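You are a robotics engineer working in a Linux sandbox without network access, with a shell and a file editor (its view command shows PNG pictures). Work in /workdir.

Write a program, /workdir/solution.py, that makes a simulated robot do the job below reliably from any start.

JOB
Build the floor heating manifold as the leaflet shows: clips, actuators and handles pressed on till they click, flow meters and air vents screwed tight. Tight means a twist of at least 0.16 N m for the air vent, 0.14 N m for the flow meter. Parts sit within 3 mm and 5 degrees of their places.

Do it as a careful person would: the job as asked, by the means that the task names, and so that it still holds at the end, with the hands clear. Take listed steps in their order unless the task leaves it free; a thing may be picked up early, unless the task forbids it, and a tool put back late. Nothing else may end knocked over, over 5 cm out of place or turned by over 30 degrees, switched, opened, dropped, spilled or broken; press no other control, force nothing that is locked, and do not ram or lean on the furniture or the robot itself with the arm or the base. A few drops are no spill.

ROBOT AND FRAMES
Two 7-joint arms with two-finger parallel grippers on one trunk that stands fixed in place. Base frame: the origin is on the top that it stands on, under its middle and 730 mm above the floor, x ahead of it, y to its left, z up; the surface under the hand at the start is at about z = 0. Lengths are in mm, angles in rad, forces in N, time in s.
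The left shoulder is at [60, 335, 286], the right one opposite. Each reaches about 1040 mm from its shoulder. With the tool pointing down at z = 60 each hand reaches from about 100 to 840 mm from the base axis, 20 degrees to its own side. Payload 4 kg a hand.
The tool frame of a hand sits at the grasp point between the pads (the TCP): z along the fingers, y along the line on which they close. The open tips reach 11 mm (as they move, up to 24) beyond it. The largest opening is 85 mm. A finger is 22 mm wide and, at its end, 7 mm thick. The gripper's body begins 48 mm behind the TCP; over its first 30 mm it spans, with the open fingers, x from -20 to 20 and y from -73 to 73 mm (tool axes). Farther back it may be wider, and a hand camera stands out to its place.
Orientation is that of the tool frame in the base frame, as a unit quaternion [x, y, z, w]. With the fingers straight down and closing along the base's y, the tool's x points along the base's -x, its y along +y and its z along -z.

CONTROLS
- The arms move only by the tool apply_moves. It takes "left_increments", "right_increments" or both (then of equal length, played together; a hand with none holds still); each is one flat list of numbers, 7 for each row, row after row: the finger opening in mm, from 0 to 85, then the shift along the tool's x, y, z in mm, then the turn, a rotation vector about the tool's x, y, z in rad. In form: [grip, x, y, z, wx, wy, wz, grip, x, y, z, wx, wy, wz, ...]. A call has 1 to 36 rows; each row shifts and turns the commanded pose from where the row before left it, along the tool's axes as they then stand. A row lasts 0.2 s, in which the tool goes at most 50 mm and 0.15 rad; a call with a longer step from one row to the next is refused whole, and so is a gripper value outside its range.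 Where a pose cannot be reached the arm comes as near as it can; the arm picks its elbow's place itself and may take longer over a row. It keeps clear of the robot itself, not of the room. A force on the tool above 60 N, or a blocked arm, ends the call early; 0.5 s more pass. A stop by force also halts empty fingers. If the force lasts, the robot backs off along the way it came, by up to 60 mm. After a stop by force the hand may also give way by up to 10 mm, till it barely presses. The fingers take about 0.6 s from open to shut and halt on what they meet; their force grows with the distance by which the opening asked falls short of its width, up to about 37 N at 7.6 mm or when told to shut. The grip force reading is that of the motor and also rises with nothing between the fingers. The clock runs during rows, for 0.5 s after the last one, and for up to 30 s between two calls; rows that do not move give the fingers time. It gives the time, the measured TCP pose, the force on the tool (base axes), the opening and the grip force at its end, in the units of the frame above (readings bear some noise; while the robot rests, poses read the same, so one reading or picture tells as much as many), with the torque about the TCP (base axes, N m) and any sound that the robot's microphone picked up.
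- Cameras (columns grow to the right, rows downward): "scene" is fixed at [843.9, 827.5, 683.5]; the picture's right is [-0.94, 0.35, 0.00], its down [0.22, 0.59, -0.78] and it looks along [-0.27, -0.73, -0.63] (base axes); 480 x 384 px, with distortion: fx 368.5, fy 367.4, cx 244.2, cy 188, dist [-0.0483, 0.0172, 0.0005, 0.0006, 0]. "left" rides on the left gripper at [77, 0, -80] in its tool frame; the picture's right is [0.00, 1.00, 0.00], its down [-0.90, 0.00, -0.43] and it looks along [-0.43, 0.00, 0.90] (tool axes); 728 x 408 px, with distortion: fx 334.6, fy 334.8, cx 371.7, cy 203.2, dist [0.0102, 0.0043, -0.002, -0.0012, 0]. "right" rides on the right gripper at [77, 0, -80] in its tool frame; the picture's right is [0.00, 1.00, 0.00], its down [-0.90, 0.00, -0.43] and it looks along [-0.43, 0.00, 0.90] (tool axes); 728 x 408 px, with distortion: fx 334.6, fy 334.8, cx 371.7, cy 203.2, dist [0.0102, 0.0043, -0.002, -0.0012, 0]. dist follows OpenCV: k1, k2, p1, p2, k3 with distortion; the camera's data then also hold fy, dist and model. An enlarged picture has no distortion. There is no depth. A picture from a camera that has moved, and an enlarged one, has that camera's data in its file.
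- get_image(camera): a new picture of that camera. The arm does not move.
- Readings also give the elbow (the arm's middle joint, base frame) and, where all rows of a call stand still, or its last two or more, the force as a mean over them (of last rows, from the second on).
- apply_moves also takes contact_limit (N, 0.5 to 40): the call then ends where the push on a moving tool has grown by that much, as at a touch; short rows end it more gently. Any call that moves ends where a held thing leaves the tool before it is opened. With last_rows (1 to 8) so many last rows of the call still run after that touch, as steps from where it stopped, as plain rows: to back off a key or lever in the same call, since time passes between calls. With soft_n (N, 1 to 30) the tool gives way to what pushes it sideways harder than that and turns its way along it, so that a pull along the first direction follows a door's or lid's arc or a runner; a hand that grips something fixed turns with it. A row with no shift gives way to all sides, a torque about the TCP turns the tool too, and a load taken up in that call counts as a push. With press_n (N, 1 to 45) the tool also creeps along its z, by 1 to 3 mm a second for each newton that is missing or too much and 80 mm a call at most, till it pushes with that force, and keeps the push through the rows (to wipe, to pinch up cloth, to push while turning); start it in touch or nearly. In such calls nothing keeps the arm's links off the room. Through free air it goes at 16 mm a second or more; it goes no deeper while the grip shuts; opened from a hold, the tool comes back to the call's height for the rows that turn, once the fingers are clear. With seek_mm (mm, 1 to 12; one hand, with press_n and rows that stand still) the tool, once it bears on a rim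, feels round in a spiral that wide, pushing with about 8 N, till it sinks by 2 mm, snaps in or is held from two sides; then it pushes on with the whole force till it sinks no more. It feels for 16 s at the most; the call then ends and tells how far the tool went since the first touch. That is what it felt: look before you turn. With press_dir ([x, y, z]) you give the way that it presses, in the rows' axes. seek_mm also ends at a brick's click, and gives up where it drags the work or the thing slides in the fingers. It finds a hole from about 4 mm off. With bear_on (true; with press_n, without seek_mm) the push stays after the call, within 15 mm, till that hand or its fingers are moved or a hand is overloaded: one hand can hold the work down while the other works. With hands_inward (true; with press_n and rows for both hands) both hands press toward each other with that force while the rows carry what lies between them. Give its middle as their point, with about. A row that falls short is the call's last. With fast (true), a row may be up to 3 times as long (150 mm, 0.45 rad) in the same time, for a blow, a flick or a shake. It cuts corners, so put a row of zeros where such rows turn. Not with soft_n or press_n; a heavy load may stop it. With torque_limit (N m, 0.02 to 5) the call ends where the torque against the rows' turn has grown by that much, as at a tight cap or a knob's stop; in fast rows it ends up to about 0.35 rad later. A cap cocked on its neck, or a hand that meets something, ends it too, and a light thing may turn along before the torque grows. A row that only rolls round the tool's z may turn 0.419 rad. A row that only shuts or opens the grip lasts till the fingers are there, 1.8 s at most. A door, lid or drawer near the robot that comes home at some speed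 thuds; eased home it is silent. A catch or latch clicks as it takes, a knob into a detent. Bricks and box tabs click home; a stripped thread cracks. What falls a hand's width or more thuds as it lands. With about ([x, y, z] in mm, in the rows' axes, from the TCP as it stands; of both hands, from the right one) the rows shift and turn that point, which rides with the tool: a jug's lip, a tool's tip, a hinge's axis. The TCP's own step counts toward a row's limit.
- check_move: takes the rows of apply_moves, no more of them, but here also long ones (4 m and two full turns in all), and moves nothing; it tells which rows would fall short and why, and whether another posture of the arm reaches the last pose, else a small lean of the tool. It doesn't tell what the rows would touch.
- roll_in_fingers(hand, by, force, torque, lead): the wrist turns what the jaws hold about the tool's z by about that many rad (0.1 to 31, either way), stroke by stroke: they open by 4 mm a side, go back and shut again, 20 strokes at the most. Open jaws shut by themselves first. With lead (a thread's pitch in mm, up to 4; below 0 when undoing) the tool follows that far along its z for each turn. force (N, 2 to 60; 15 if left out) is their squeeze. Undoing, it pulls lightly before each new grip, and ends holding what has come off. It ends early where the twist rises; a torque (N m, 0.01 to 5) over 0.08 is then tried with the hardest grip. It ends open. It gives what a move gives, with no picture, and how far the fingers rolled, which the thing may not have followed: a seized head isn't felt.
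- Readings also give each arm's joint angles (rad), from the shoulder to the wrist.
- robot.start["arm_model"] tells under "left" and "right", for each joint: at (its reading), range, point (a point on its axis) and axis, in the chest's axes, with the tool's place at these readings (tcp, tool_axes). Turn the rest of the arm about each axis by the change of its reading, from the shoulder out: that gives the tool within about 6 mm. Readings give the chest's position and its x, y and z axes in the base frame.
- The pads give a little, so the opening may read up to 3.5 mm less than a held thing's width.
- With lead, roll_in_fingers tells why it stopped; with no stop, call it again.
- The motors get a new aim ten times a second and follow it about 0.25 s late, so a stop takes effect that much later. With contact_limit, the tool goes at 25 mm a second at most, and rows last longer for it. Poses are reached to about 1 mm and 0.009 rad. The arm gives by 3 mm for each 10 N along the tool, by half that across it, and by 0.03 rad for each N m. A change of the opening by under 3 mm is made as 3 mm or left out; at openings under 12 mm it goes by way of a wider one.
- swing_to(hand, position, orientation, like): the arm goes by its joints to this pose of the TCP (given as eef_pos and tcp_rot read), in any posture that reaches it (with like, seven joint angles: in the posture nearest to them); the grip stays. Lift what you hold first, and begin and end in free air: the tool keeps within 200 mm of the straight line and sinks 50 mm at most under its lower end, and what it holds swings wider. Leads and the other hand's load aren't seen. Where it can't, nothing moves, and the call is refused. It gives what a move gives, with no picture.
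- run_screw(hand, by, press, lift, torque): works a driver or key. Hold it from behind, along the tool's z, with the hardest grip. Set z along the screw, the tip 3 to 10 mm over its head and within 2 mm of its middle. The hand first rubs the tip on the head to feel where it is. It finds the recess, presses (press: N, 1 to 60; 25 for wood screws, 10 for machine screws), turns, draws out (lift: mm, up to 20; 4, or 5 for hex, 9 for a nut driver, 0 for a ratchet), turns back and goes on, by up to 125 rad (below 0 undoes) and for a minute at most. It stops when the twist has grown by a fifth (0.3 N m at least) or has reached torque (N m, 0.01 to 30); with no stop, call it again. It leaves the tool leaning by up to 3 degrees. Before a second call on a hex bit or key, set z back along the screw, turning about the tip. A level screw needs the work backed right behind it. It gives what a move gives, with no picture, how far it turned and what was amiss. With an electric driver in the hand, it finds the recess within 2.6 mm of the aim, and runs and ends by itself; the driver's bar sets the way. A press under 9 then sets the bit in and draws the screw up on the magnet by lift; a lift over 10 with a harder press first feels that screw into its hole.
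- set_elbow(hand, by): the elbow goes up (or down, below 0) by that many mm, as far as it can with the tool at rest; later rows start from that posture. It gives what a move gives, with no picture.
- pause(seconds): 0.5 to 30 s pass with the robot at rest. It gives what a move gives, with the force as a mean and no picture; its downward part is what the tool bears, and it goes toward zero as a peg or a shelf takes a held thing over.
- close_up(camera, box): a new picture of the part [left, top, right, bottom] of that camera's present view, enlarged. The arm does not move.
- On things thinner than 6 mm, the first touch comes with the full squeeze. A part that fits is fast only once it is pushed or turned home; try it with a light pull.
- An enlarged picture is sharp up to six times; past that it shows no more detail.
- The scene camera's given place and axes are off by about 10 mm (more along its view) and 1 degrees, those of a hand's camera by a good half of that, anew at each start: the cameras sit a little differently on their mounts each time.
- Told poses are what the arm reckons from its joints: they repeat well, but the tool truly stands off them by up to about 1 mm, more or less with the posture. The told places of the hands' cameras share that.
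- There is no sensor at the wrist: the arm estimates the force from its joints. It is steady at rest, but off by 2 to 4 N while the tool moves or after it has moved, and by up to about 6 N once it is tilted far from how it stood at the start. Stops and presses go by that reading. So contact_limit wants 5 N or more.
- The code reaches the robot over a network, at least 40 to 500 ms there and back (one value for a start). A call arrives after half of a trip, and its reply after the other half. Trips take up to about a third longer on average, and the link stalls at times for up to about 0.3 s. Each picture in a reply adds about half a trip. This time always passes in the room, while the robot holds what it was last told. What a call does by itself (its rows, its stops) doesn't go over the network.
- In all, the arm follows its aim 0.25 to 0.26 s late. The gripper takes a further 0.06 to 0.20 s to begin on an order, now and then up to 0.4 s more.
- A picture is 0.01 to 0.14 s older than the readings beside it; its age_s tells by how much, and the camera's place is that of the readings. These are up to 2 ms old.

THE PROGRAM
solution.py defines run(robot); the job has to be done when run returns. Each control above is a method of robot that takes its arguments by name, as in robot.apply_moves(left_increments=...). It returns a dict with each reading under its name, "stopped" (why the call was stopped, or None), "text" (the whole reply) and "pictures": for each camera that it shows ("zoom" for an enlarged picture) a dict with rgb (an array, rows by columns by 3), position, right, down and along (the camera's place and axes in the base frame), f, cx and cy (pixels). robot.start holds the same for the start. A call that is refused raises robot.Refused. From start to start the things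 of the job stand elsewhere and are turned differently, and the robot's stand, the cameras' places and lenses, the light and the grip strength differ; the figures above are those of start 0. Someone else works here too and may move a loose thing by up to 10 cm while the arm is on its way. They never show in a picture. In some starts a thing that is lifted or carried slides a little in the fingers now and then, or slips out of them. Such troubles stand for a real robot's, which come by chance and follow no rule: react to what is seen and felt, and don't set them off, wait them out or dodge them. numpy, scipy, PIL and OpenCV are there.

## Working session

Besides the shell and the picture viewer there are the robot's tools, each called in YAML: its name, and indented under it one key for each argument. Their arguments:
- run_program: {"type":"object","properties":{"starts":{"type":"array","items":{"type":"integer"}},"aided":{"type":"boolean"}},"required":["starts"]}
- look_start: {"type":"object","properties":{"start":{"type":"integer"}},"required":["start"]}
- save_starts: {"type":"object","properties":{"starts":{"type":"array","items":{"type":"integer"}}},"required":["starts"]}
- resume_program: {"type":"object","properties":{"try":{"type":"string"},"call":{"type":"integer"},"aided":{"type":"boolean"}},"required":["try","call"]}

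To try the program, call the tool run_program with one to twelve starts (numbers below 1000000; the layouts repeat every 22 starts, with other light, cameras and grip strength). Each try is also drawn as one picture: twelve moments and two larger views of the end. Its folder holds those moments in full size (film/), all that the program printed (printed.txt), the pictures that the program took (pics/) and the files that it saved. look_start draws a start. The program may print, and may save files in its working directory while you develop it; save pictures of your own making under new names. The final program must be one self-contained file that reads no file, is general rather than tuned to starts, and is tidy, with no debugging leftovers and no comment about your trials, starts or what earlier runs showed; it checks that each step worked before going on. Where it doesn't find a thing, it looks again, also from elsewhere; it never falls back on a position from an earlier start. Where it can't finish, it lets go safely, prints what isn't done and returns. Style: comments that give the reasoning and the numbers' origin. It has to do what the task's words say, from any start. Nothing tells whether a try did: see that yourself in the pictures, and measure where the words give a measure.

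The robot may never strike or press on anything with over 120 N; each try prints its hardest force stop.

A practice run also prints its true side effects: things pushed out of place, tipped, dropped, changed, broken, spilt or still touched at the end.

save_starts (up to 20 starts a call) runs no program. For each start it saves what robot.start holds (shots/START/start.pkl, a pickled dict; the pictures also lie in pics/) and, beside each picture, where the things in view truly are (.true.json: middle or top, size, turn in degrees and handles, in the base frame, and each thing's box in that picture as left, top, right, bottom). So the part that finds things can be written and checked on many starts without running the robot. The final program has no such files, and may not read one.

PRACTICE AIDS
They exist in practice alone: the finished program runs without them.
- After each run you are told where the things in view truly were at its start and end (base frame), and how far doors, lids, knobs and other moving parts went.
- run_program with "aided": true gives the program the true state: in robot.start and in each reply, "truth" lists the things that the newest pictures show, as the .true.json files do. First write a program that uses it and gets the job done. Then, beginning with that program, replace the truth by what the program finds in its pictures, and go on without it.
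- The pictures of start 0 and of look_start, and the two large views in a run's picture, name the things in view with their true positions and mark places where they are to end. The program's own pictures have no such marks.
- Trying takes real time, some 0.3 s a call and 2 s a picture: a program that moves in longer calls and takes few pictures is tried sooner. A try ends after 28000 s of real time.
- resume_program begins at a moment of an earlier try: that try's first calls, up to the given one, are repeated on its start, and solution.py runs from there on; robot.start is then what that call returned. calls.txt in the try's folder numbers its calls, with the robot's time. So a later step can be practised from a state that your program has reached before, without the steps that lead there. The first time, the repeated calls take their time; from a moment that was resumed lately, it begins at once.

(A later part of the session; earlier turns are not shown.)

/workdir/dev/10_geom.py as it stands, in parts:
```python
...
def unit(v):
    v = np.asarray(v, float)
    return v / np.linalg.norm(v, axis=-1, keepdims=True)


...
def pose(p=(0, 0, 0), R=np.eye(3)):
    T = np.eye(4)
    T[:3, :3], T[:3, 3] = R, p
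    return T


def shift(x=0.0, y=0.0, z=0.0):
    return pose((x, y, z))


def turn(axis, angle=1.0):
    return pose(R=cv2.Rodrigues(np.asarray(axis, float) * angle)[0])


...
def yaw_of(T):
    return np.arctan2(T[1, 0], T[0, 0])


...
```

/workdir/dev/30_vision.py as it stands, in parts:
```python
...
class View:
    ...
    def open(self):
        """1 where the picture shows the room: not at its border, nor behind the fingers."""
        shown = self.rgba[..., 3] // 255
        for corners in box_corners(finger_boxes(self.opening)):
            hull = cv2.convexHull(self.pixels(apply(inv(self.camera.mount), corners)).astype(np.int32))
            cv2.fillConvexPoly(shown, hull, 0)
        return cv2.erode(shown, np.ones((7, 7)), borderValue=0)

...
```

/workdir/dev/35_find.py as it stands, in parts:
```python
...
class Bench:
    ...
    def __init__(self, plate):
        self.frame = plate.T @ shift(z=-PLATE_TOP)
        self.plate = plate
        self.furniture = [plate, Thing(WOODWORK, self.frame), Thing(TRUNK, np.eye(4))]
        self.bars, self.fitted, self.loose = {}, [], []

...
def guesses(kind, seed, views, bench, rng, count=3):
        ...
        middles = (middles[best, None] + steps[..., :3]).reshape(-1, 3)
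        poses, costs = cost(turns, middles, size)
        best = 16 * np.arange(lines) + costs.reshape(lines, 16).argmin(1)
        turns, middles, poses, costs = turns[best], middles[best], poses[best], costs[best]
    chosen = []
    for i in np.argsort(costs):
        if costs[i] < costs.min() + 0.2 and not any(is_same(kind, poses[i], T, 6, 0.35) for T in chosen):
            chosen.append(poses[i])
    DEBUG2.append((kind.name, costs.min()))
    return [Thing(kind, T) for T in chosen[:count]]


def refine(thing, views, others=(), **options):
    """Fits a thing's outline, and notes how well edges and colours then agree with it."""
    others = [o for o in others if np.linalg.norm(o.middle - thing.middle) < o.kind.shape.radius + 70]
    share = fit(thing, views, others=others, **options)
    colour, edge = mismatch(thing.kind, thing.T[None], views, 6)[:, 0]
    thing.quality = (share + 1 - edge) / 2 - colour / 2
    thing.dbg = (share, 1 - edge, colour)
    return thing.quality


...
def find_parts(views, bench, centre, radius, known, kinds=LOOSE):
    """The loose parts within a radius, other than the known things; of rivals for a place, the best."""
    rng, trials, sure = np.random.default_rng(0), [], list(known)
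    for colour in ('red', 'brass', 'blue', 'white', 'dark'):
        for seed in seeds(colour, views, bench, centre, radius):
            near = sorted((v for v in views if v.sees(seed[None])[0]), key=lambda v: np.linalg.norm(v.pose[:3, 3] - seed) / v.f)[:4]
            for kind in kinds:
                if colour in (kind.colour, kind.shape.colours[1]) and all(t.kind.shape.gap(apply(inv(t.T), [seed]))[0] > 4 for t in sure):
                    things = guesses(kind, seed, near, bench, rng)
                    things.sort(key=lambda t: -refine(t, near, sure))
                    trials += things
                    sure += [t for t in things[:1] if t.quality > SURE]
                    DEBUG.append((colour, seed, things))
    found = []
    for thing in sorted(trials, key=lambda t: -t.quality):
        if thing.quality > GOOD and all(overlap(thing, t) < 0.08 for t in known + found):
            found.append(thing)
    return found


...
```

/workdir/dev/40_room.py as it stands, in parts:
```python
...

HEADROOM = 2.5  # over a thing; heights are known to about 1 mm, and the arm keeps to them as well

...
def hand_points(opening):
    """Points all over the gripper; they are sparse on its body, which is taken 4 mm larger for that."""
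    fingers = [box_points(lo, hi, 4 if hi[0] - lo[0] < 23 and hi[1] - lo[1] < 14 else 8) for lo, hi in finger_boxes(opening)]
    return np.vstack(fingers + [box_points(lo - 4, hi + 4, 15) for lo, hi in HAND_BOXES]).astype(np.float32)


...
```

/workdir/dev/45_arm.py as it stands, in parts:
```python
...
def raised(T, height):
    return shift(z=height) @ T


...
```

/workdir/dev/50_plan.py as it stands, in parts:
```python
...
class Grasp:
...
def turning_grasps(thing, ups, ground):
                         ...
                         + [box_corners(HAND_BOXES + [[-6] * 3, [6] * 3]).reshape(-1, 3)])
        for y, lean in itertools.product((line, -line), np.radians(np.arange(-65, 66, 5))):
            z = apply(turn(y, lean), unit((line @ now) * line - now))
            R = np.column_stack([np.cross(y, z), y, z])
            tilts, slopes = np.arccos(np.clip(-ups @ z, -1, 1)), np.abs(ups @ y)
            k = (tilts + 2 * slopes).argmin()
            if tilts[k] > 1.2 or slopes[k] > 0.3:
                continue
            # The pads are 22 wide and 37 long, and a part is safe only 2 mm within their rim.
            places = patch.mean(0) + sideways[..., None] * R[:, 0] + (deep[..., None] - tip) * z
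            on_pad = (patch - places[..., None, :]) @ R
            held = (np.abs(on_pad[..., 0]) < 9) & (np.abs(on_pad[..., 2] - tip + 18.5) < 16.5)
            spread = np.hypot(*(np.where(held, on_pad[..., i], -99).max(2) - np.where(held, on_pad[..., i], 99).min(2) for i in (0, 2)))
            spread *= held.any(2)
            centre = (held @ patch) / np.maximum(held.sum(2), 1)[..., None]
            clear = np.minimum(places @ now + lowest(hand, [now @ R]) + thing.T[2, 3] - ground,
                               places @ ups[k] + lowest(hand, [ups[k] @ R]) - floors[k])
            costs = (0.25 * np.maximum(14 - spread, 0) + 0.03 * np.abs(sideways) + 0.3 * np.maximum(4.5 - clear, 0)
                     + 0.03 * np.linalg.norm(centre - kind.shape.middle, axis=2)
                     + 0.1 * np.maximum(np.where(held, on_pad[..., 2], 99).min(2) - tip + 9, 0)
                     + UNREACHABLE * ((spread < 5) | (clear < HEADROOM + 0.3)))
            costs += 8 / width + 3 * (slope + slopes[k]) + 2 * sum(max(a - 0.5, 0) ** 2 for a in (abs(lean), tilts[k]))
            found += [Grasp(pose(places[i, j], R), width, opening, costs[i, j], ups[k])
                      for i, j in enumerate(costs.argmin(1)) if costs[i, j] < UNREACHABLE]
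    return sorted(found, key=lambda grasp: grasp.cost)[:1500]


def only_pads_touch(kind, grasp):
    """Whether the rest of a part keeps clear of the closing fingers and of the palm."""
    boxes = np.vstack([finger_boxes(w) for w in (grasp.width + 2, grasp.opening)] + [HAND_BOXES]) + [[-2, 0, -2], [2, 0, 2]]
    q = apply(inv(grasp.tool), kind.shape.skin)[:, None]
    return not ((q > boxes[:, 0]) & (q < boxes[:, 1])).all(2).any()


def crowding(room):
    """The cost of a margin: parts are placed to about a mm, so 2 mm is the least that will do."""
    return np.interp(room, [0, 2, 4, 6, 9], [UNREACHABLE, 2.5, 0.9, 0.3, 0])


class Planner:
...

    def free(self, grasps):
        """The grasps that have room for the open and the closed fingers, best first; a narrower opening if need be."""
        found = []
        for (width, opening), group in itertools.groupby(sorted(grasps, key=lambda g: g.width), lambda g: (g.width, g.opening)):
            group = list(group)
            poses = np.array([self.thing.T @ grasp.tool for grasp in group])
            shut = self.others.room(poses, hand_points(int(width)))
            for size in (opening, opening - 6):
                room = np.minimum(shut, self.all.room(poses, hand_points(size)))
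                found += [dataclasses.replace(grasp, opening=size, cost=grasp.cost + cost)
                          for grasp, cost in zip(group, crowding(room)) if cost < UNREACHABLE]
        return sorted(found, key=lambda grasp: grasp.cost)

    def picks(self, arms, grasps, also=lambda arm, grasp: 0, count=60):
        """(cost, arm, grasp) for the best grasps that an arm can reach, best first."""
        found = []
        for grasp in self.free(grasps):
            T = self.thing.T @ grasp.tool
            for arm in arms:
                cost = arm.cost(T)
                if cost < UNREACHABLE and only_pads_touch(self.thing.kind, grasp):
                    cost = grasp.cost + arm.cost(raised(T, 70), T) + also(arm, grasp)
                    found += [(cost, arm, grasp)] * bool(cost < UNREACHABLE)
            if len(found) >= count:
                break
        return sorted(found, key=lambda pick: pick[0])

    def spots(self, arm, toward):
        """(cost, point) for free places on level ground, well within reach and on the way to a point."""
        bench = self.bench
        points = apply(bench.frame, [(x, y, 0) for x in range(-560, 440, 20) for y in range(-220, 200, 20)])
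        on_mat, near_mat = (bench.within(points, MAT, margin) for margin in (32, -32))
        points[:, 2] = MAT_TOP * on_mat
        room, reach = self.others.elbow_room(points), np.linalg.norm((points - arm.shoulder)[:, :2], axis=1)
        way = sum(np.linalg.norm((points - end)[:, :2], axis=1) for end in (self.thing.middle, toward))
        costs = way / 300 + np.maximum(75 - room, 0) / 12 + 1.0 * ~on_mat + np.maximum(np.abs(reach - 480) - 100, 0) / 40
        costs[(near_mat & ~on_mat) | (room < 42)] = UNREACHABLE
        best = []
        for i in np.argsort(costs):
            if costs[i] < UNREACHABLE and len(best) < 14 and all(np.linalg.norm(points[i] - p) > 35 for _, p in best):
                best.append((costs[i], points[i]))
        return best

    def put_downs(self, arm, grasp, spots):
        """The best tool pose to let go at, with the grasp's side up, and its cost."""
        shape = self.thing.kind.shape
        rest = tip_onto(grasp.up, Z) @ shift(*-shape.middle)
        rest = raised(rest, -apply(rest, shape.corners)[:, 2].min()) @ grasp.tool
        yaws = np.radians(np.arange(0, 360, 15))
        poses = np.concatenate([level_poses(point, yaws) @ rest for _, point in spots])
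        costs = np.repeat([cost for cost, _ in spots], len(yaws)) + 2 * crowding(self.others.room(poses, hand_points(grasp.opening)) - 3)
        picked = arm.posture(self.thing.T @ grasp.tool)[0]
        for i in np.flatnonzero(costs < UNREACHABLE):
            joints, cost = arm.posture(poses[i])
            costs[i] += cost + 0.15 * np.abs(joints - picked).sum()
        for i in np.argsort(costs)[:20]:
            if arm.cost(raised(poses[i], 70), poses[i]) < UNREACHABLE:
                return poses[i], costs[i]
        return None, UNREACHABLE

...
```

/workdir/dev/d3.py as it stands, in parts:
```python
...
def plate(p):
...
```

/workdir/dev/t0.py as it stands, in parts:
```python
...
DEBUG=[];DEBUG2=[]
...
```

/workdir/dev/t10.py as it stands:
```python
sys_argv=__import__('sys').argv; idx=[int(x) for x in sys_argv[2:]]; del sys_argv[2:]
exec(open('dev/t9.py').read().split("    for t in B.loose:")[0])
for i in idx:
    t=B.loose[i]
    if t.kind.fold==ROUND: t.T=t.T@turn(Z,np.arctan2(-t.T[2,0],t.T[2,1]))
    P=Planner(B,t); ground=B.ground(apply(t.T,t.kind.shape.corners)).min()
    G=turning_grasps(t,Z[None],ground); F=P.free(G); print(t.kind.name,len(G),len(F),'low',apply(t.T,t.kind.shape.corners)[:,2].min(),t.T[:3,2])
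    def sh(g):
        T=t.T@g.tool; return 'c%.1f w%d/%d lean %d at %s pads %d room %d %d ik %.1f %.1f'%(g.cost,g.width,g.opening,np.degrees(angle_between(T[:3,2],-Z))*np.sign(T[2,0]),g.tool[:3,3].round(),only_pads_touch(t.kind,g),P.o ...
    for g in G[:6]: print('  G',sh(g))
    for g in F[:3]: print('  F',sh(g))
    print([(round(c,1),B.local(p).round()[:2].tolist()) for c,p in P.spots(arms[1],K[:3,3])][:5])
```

```bash
cd /workdir; python3 - <<'E'
s=open('dev/35_find.py').read()
s=s.replace("self.frame = plate.T @ shift(z=-PLATE_TOP)","self.frame = shift(*plate.T[:2, 3]) @ turn(Z, yaw_of(plate.T))")
s=s.replace("    DEBUG2.append((kind.name, costs.min()))\n","").replace("    thing.dbg = (share, 1 - edge, colour)\n","").replace("                    DEBUG.append((colour, seed, things))\n","")
open('dev/35_find.py','w').write(s)
s=open('dev/40_room.py').read()
s=s.replace("HEADROOM = 2.5 ","HEADROOM = 2.0 ")
open('dev/40_room.py','w').write(s)
s=open('dev/50_plan.py').read()
s=s.replace("safe only 2 mm within","safe only 1 mm within").replace("[..., 0]) < 9) & (np.abs(on_pad[..., 2] - tip + 18.5) < 16.5)","[..., 0]) < 10) & (np.abs(on_pad[..., 2] - tip + 18.5) < 17.5)")
s=s.replace("0.3 * np.maximum(4.5 - clear, 0)","0.4 * np.maximum(3.5 - clear, 0)").replace("HEADROOM + 0.3","HEADROOM + 0.1")
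s=s.replace("""            found += [Grasp(pose(places[i, j], R), width, opening, costs[i, j], ups[k])
                      for i, j in enumerate(costs.argmin(1)) if costs[i, j] < UNREACHABLE]
    return sorted(found, key=lambda grasp: grasp.cost)[:1500]
""","""            # Shallower grasps than the best are kept as well, for where something is in the fingers' way.
            found += [Grasp(pose(places[i, j], R), width, opening, costs[i, j], ups[k])
                      for i, best in enumerate(costs.argmin(1)) for j in range(best, -1, -2) if costs[i, j] < UNREACHABLE]
    return sorted(found, key=lambda grasp: grasp.cost)
""")
a=s.index("    def free(self"); b=s.index("    def spots(")
s=s[:a]+'''    def free(self, grasps):
        """Yields the grasps with room for the open and the closed fingers, at a narrower opening if need be."""
        for first in range(0, len(grasps), 200):
            found = []
            for width, opening in {(grasp.width, grasp.opening) for grasp in grasps[first:first + 200]}:
                group = [grasp for grasp in grasps[first:first + 200] if grasp.width == width]
                poses = np.array([self.thing.T @ grasp.tool for grasp in group])
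                shut = self.others.room(poses, hand_points(int(width)))
                for size in (opening, opening - 6):
                    room = np.minimum(shut, self.all.room(poses, hand_points(size)))
                    found += [dataclasses.replace(grasp, opening=size, cost=grasp.cost + cost)
                              for grasp, cost in zip(group, crowding(room)) if cost < UNREACHABLE]
            yield from sorted(found, key=lambda grasp: grasp.cost)

    def picks(self, arms, grasps, also=lambda arm, grasp: 0):
        """(cost, arm, grasp) for the best grasps that an arm can reach, best first."""
        found, easy = [], {}
        for grasp in grasps:
            way = grasp.tool[:3, :3].tobytes()
            if way not in easy:
                easy[way] = [arm for arm in arms if arm.cost(self.thing.T @ grasp.tool) < UNREACHABLE]
        for grasp in self.free([grasp for grasp in grasps if easy[grasp.tool[:3, :3].tobytes()]]):
            if only_pads_touch(self.thing.kind, grasp):
                T = self.thing.T @ grasp.tool
                for arm in easy[grasp.tool[:3, :3].tobytes()]:
                    cost = grasp.cost + arm.cost(raised(T, 60), T) + also(arm, grasp)
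                    found += [(cost, arm, grasp)] * bool(cost < UNREACHABLE)
            if len(found) >= 150:
                break
        return sorted(found, key=lambda pick: pick[0])

'''+s[b:]
s=s.replace("""            costs[i] += cost + 0.15 * np.abs(joints - picked).sum()
""","""            # A part that still lies is easier to stand up later if its top points at the arm.
            away = (poses[i] @ inv(grasp.tool))[:2, 2] @ unit(poses[i, :2, 3] - arm.shoulder[:2])
            costs[i] += cost + 0.15 * np.abs(joints - picked).sum() + max(away, 0)
""").replace("raised(poses[i], 70)","raised(poses[i], 60)")
open('dev/50_plan.py','w').write(s)
E
OMP_NUM_THREADS=1 python3 dev/t9.py 0 1 2 3 4 > v/o0.txt 2>&1 & OMP_NUM_THREADS=1 python3 dev/t9.py 6 5 7 8 9 > v/o1.txt 2>&1; wait; cat v/o0.txt v/o1.txt | awk '{for(i=1;i<=NF;i++) if($i=="top"||$i=="stand"||$i=="LAY"||$i=="NONE") c[$i]++} END{for(k in c) print k,c[k]}'; grep -hv " top " v/o0.txt v/o1.txt | grep -E "^0|LAY|NONE|Err|line" | cut -c1-120
```

```text
NONE 10
LAY 49
stand 98
top 28
0 flow meter       [348.  41.  26.] t 95 0.6s stand c7.6/3.3 r w16/32 lean 45 -> -50 at [-200. -160.   65.]
0 flow meter       [200.  33.  27.] t 97 0.3s stand c10.2/7.0 l w16/32 lean -29 -> 67 at [322. -94.  63.]
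0 flow meter       [234. 121.  11.] t 97 1.0s LAY c6.7/2.8 r w25/41 lean -15 -> -4 at [-198. -171.   51.]
0 flow meter       [451. -55.  11.] t 96 0.3s stand c7.1/3.1 l w16/32 lean -29 -> 66 at [378. -90.  59.]
0 air vent         [ 210. -101.   29.] t 83 0.7s stand c2.7/0.9 l w30/46 lean 40 -> -43 at [254. -80.  55.]
0 air vent         [334. -23.  30.] t 91 0.5s stand c2.9/1.0 l w30/46 lean 45 -> -46 at [293. -24.  53.]
0 blue thermometer [ 67. -29.  30.] t 56 0.4s NONE
0 blue handle      [-361. -227.   23.] t 90 0.7s LAY c3.5/0.9 r w52/68 lean -5 -> -5 at [-180. -160.   41.]
0 actuator         [-375.   66.   34.] t 91 0.6s stand c4.3/1.5 r w38/54 lean -25 -> 66 at [-377.   40.   49.]
0 red handle       [-271. -125.   24.] t 91 0.3s stand c6.1/3.9 r w52/68 lean -35 -> 56 at [-217. -145.   41.]
0 actuator         [-234.   44.   34.] t 93 1.1s LAY c5.9/2.8 l w38/54 lean -24 -> -28 at [   1. -160.   48.]
0 clip             [-467. -169.   21.] t159 0.6s LAY c6.2/3.1 r w48/64 lean 57 -> -41 at [-401.  -40.   42.]
0 actuator         [-482.  -43.   18.] t 90 0.8s stand c4.1/1.8 r w38/48 lean -29 -> 60 at [-416.  -44.   47.]
0 clip             [-366. -139.   23.] t 91 0.3s stand c6.0/1.6 r w48/64 lean -30 -> 61 at [-381. -140.   45.]
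0 clip             [-258. -218.   23.] t 87 0.8s LAY c2.7/0.6 r w48/64 lean 0 -> 2 at [-199. -180.   41.]
1 flow meter       [244. -98.  25.] t 91 1.0s LAY c3.4/1.4 l w25/41 lean 0 -> 4 at [377.  20.  46.]
1 flow meter       [ 375. -185.   25.] t 91 1.0s LAY c3.5/1.2 l w25/41 lean 0 -> -4 at [377.  25.  44.]
1 flow meter       [183. -14.  28.] t 84 1.0s LAY c3.0/1.3 l w25/41 lean 0 -> 12 at [254.  16.  46.]
1 air vent         [189. -75.  29.] t 90 0.8s LAY c2.7/0.6 l w30/46 lean -25 -> -25 at [366.  14.  46.]
1 red thermometer  [61. 64. 32.] t 65 0.4s NONE
1 actuator         [-207.   60.   35.] t 89 0.8s NONE
1 clip             [-319. -116.   23.] t 92 0.7s LAY c2.4/0.9 r w48/64 lean -25 -> -27 at [-310.  -66.   47.]
1 red thermometer  [-485.  288.   22.] t154 0.2s NONE
1 clip             [-479. -219.   19.] t173 0.6s LAY c5.1/1.2 r w48/64 lean -30 -> 53 at [-299.  -51.   41.]
2 flow meter       [198. -73.  24.] t 92 0.8s LAY c3.3/1.5 l w25/41 lean 0 -> 4 at [237. -84.  47.]
2 flow meter       [342.  28.  25.] t 93 0.8s LAY c2.6/1.3 l w25/41 lean 0 -> 3 at [280. -18.  46.]
2 flow meter       [ 319. -111.   25.] t 93 0.8s LAY c2.8/1.3 l w25/41 lean 0 -> 3 at [303. -85.  46.]
2 flow meter       [ 189. -172.   25.] t 96 0.8s LAY c4.4/1.7 l w16/32 lean 0 -> 0 at [  24. -145.   45.]
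2 air vent         [191.  21.  28.] t 89 0.8s LAY c3.0/1.3 l w50/66 lean 45 -> 0 at [240.  24.  45.]
2 blue thermometer [ 70. -48.  40.] t121 0.2s NONE
2 clip             [-349. -211.   23.] t 92 0.7s LAY c3.1/0.6 r w48/64 lean 0 -> 2 at [-181. -160.   41.]
3 air vent         [270. 229.  12.] t 87 0.6s LAY c5.1/1.6 r w50/66 lean 40 -> -4 at [164. 176.  32.]
3 flow meter       [ 359. -170.   25.] t 91 0.8s LAY c3.3/1.4 l w25/41 lean 4 -> 0 at [279.  -0.  47.]
3 clip             [ 77. -43.  54.] t 45 1.4s NONE
3 actuator         [-218.   12.   34.] t 93 1.0s LAY c5.3/2.4 l w50/66 lean -10 -> 4 at [263.  -5.  49.]
3 actuator         [-224.   63.   34.] t 94 1.0s LAY c8.3/5.3 l w50/66 lean -15 -> 0 at [248.   3.  49.]
3 clip             [-476.  -71.   15.] t178 0.6s LAY c5.2/1.2 r w48/64 lean -35 -> 53 at [-422. -100.   41.]
4 flow meter       [ 187. -196.   26.] t 94 0.8s LAY c3.4/1.2 l w25/41 lean -9 -> -7 at [ 340. -106.   46.]
4 blue handle      [-427. -198.   25.] t 89 0.7s LAY c3.2/1.1 r w52/68 lean -5 -> 0 at [-218. -139.   40.]
4 clip             [-469.  -86.   19.] t160 0.4s LAY c7.1/2.8 r w48/64 lean -39 -> 54 at [-240. -151.   40.]
4 clip             [-358. -229.   20.] t 68 0.8s LAY c6.2/4.3 r w5/21 lean -22 -> 17 at [-233. -134.   54.]
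6 flow meter       [ 381. -135.   27.] t104 1.1s LAY c4.3/2.5 l w25/41 lean 15 -> 12 at [264. -16.  46.]
6 air vent         [188. -75.  30.] t109 0.8s LAY c2.2/0.7 l w30/46 lean -19 -> -39 at [251.  46.  45.]
6 flow meter       [ 440. -231.   10.] t 92 0.7s LAY c4.9/2.6 l w56/72 lean 35 -> 8 at [279.  -3.  45.]
6 actuator         [-219.   21.   34.] t 91 1.1s LAY c4.1/2.5 l w50/66 lean -20 -> -4 at [-302.   51.   46.]
5 flow meter       [195.  -0.  26.] t 95 1.0s LAY c4.6/2.0 l w16/26 lean 4 -> 4 at [250.  20.  45.]
5 flow meter       [230. -67.  26.] t 93 1.0s LAY c2.4/1.2 l w25/41 lean 0 -> 3 at [277. -85.  45.]
5 actuator         [-280.   59.   35.] t 92 1.0s LAY c3.9/0.6 l w38/54 lean 19 -> 17 at [  14. -157.   50.]
5 blue handle      [-388. -225.   24.] t 89 0.7s LAY c4.3/1.1 r w52/68 lean 5 -> 4 at [-340. -120.   43.]
5 red handle       [-330. -250.   12.] t177 0.2s NONE
5 blue thermometer [-68. -47.  42.] t123 0.2s NONE
5 clip             [-471. -213.   11.] t 88 0.9s LAY c5.4/2.1 r w48/64 lean 5 -> 6 at [-339. -121.   52.]
7 flow meter       [208. -70.  25.] t 91 0.7s LAY c3.8/1.4 l w25/41 lean 0 -> -5 at [ 217. -124.   46.]
7 actuator         [-214.   11.   34.] t 89 1.1s LAY c5.7/3.7 r w50/66 lean -10 -> 4 at [-202. -154.   55.]
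7 blue handle      [-455. -224.   13.] t 57 0.6s LAY c5.8/3.5 r w52/68 lean -16 -> 17 at [-189. -154.   42.]
7 red handle       [-336. -177.   23.] t 88 0.6s LAY c2.6/0.9 r w52/68 lean 0 -> -1 at [-198. -159.   41.]
8 flow meter       [239.  74.  26.] t 93 1.0s LAY c4.4/1.2 r w25/41 lean -24 -> -21 at [-154. -160.   46.]
8 flow meter       [353. 199.  11.] t100 0.8s LAY c7.2/3.2 r w25/41 lean -24 -> -16 at [-169. -166.   50.]
8 blue handle      [-288. -237.   19.] t 91 0.6s LAY c5.3/3.0 r w16/32 lean -5 -> 31 at [-179. -165.   51.]
8 actuator         [-259.  -15.   34.] t 89 0.9s LAY c3.4/1.1 r w50/66 lean -35 -> -4 at [-179. -161.   49.]
8 actuator         [-233.   48.   34.] t 91 1.0s LAY c3.9/1.3 r w50/66 lean -25 -> 4 at [-179. -155.   50.]
8 red thermometer  [-492.  270.   23.] t136 0.1s NONE
9 flow meter       [180. -29.  25.] t 92 0.7s LAY c6.4/3.6 l w16/32 lean 14 -> 3 at [  32. -157.   48.]
9 red handle       [-336. -237.   19.] t 89 0.6s LAY c6.0/3.1 r w16/32 lean 5 -> 41 at [-186. -166.   49.]
9 actuator         [-218.   -1.   34.] t 90 0.7s NONE
9 clip             [-277. -175.   25.] t 90 0.7s LAY c2.2/0.6 r w48/64 lean 1 -> 0 at [-200. -160.   41.]
9 actuator         [-458.  141.   27.] t179 0.8s LAY c4.3/0.9 r w38/54 lean -45 -> 45 at [-408.   58.   44.]
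9 blue handle      [-458. -187.   10.] t109 0.7s LAY c4.3/1.2 r w52/68 lean -5 -> -24 at [-178. -160.   42.]
```

```bash
cd /workdir; grep -n "^2 flow" v/o0.txt | cut -c1-100; OMP_NUM_THREADS=1 python3 dev/t10.py 2 1 2 | cut -c1-150
```

```text
39:2 flow meter       [198. -73.  24.] t 92 0.8s LAY c3.3/1.5 l w25/41 lean 0 -> 4 at [237. -84.  47
40:2 flow meter       [342.  28.  25.] t 93 0.8s LAY c2.6/1.3 l w25/41 lean 0 -> 3 at [280. -18.  46
41:2 flow meter       [ 319. -111.   25.] t 93 0.8s LAY c2.8/1.3 l w25/41 lean 0 -> 3 at [303. -85. 
42:2 flow meter       [ 189. -172.   25.] t 96 0.8s LAY c4.4/1.7 l w16/32 lean 0 -> 0 at [  24. -145Traceback (most recent call last):
  File "/workdir/dev/t10.py", line 7, in <module>
    G=turning_grasps(t,Z[None],ground); F=P.free(G); print(t.kind.name,len(G),len(F),'low',apply(t.T,t.kind.shape.corners)[:,2].min(),t.T[:3,2])
                                                                              ~~~^^^
TypeError: object of type 'generator' has no len()
```

```bash
cd /workdir; sed -i 's/F=P.free(G)/F=list(P.free(G))/' dev/t10.py; OMP_NUM_THREADS=1 python3 dev/t10.py 2 1 2 | cut -c1-150
```

```text
flow meter 75 11 low 12.998194404772043 [-0.99 -0.12 -0.06]
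  G c2.3 w16/32 lean 49 at [ 0. 18. 40.] pads 0 room -1 -1 ik 104.0 0.6
  G c2.4 w16/32 lean 44 at [ 0. 18. 39.] pads 0 room -1 -1 ik 103.7 1.1
  G c2.5 w16/32 lean -39 at [ 0. 19. 38.] pads 0 room -1 -1 ik 103.3 102.1
  G c2.5 w16/32 lean -24 at [ 0. 21. 38.] pads 0 room 6 2 ik 102.2 102.1
  G c2.6 w16/32 lean -34 at [ 0. 20. 37.] pads 0 room -1 0 ik 102.9 102.1
  G c2.7 w16/32 lean 59 at [ 0. 16. 42.] pads 0 room -1 -1 ik 104.1 0.3
  F c4.6 w25/41 lean -34 at [ 0. 19. 25.] pads 1 room 9 6 ik 102.7 102.1
  F c5.0 w16/32 lean -24 at [ 0. 21. 38.] pads 0 room 6 2 ik 102.2 102.1
  F c5.2 w16/32 lean -29 at [ 0. 21. 36.] pads 0 room 9 2 ik 102.5 102.1
[(np.float64(3.5), [-180.0, -160.0]), (np.float64(4.0), [-300.0, 40.0]), (np.float64(4.4), [-200.0, -120.0]), (np.float64(4.6), [-300.0, -20.0]), (np.
flow meter 71 7 low 12.625844154594416 [ 0.79  0.61 -0.05]
  G c2.4 w16/32 lean 49 at [ 0. 18. 40.] pads 0 room -1 -1 ik 103.0 103.7
  G c2.6 w16/32 lean -24 at [ 0. 21. 39.] pads 0 room 4 2 ik 0.0 102.1
  G c2.6 w16/32 lean -34 at [ 0. 20. 37.] pads 0 room 2 2 ik 0.2 102.7
  G c2.7 w16/32 lean -29 at [ 0. 21. 36.] pads 0 room 6 2 ik 0.0 102.3
  G c2.7 w16/32 lean 59 at [ 0. 16. 42.] pads 0 room -1 -1 ik 103.9 104.3
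  G c2.8 w16/32 lean 44 at [ 0. 19. 40.] pads 0 room -1 -1 ik 101.8 103.3
  F c5.1 w16/32 lean -24 at [ 0. 21. 39.] pads 0 room 4 2 ik 0.0 102.1
  F c5.1 w16/32 lean -34 at [ 0. 20. 37.] pads 0 room 2 2 ik 0.2 102.7
  F c5.2 w16/32 lean -29 at [ 0. 21. 36.] pads 0 room 6 2 ik 0.0 102.3
[(np.float64(3.3), [-180.0, -160.0]), (np.float64(4.0), [-300.0, 40.0]), (np.float64(4.2), [-200.0, -120.0]), (np.float64(4.5), [-300.0, -20.0]), (np.
```

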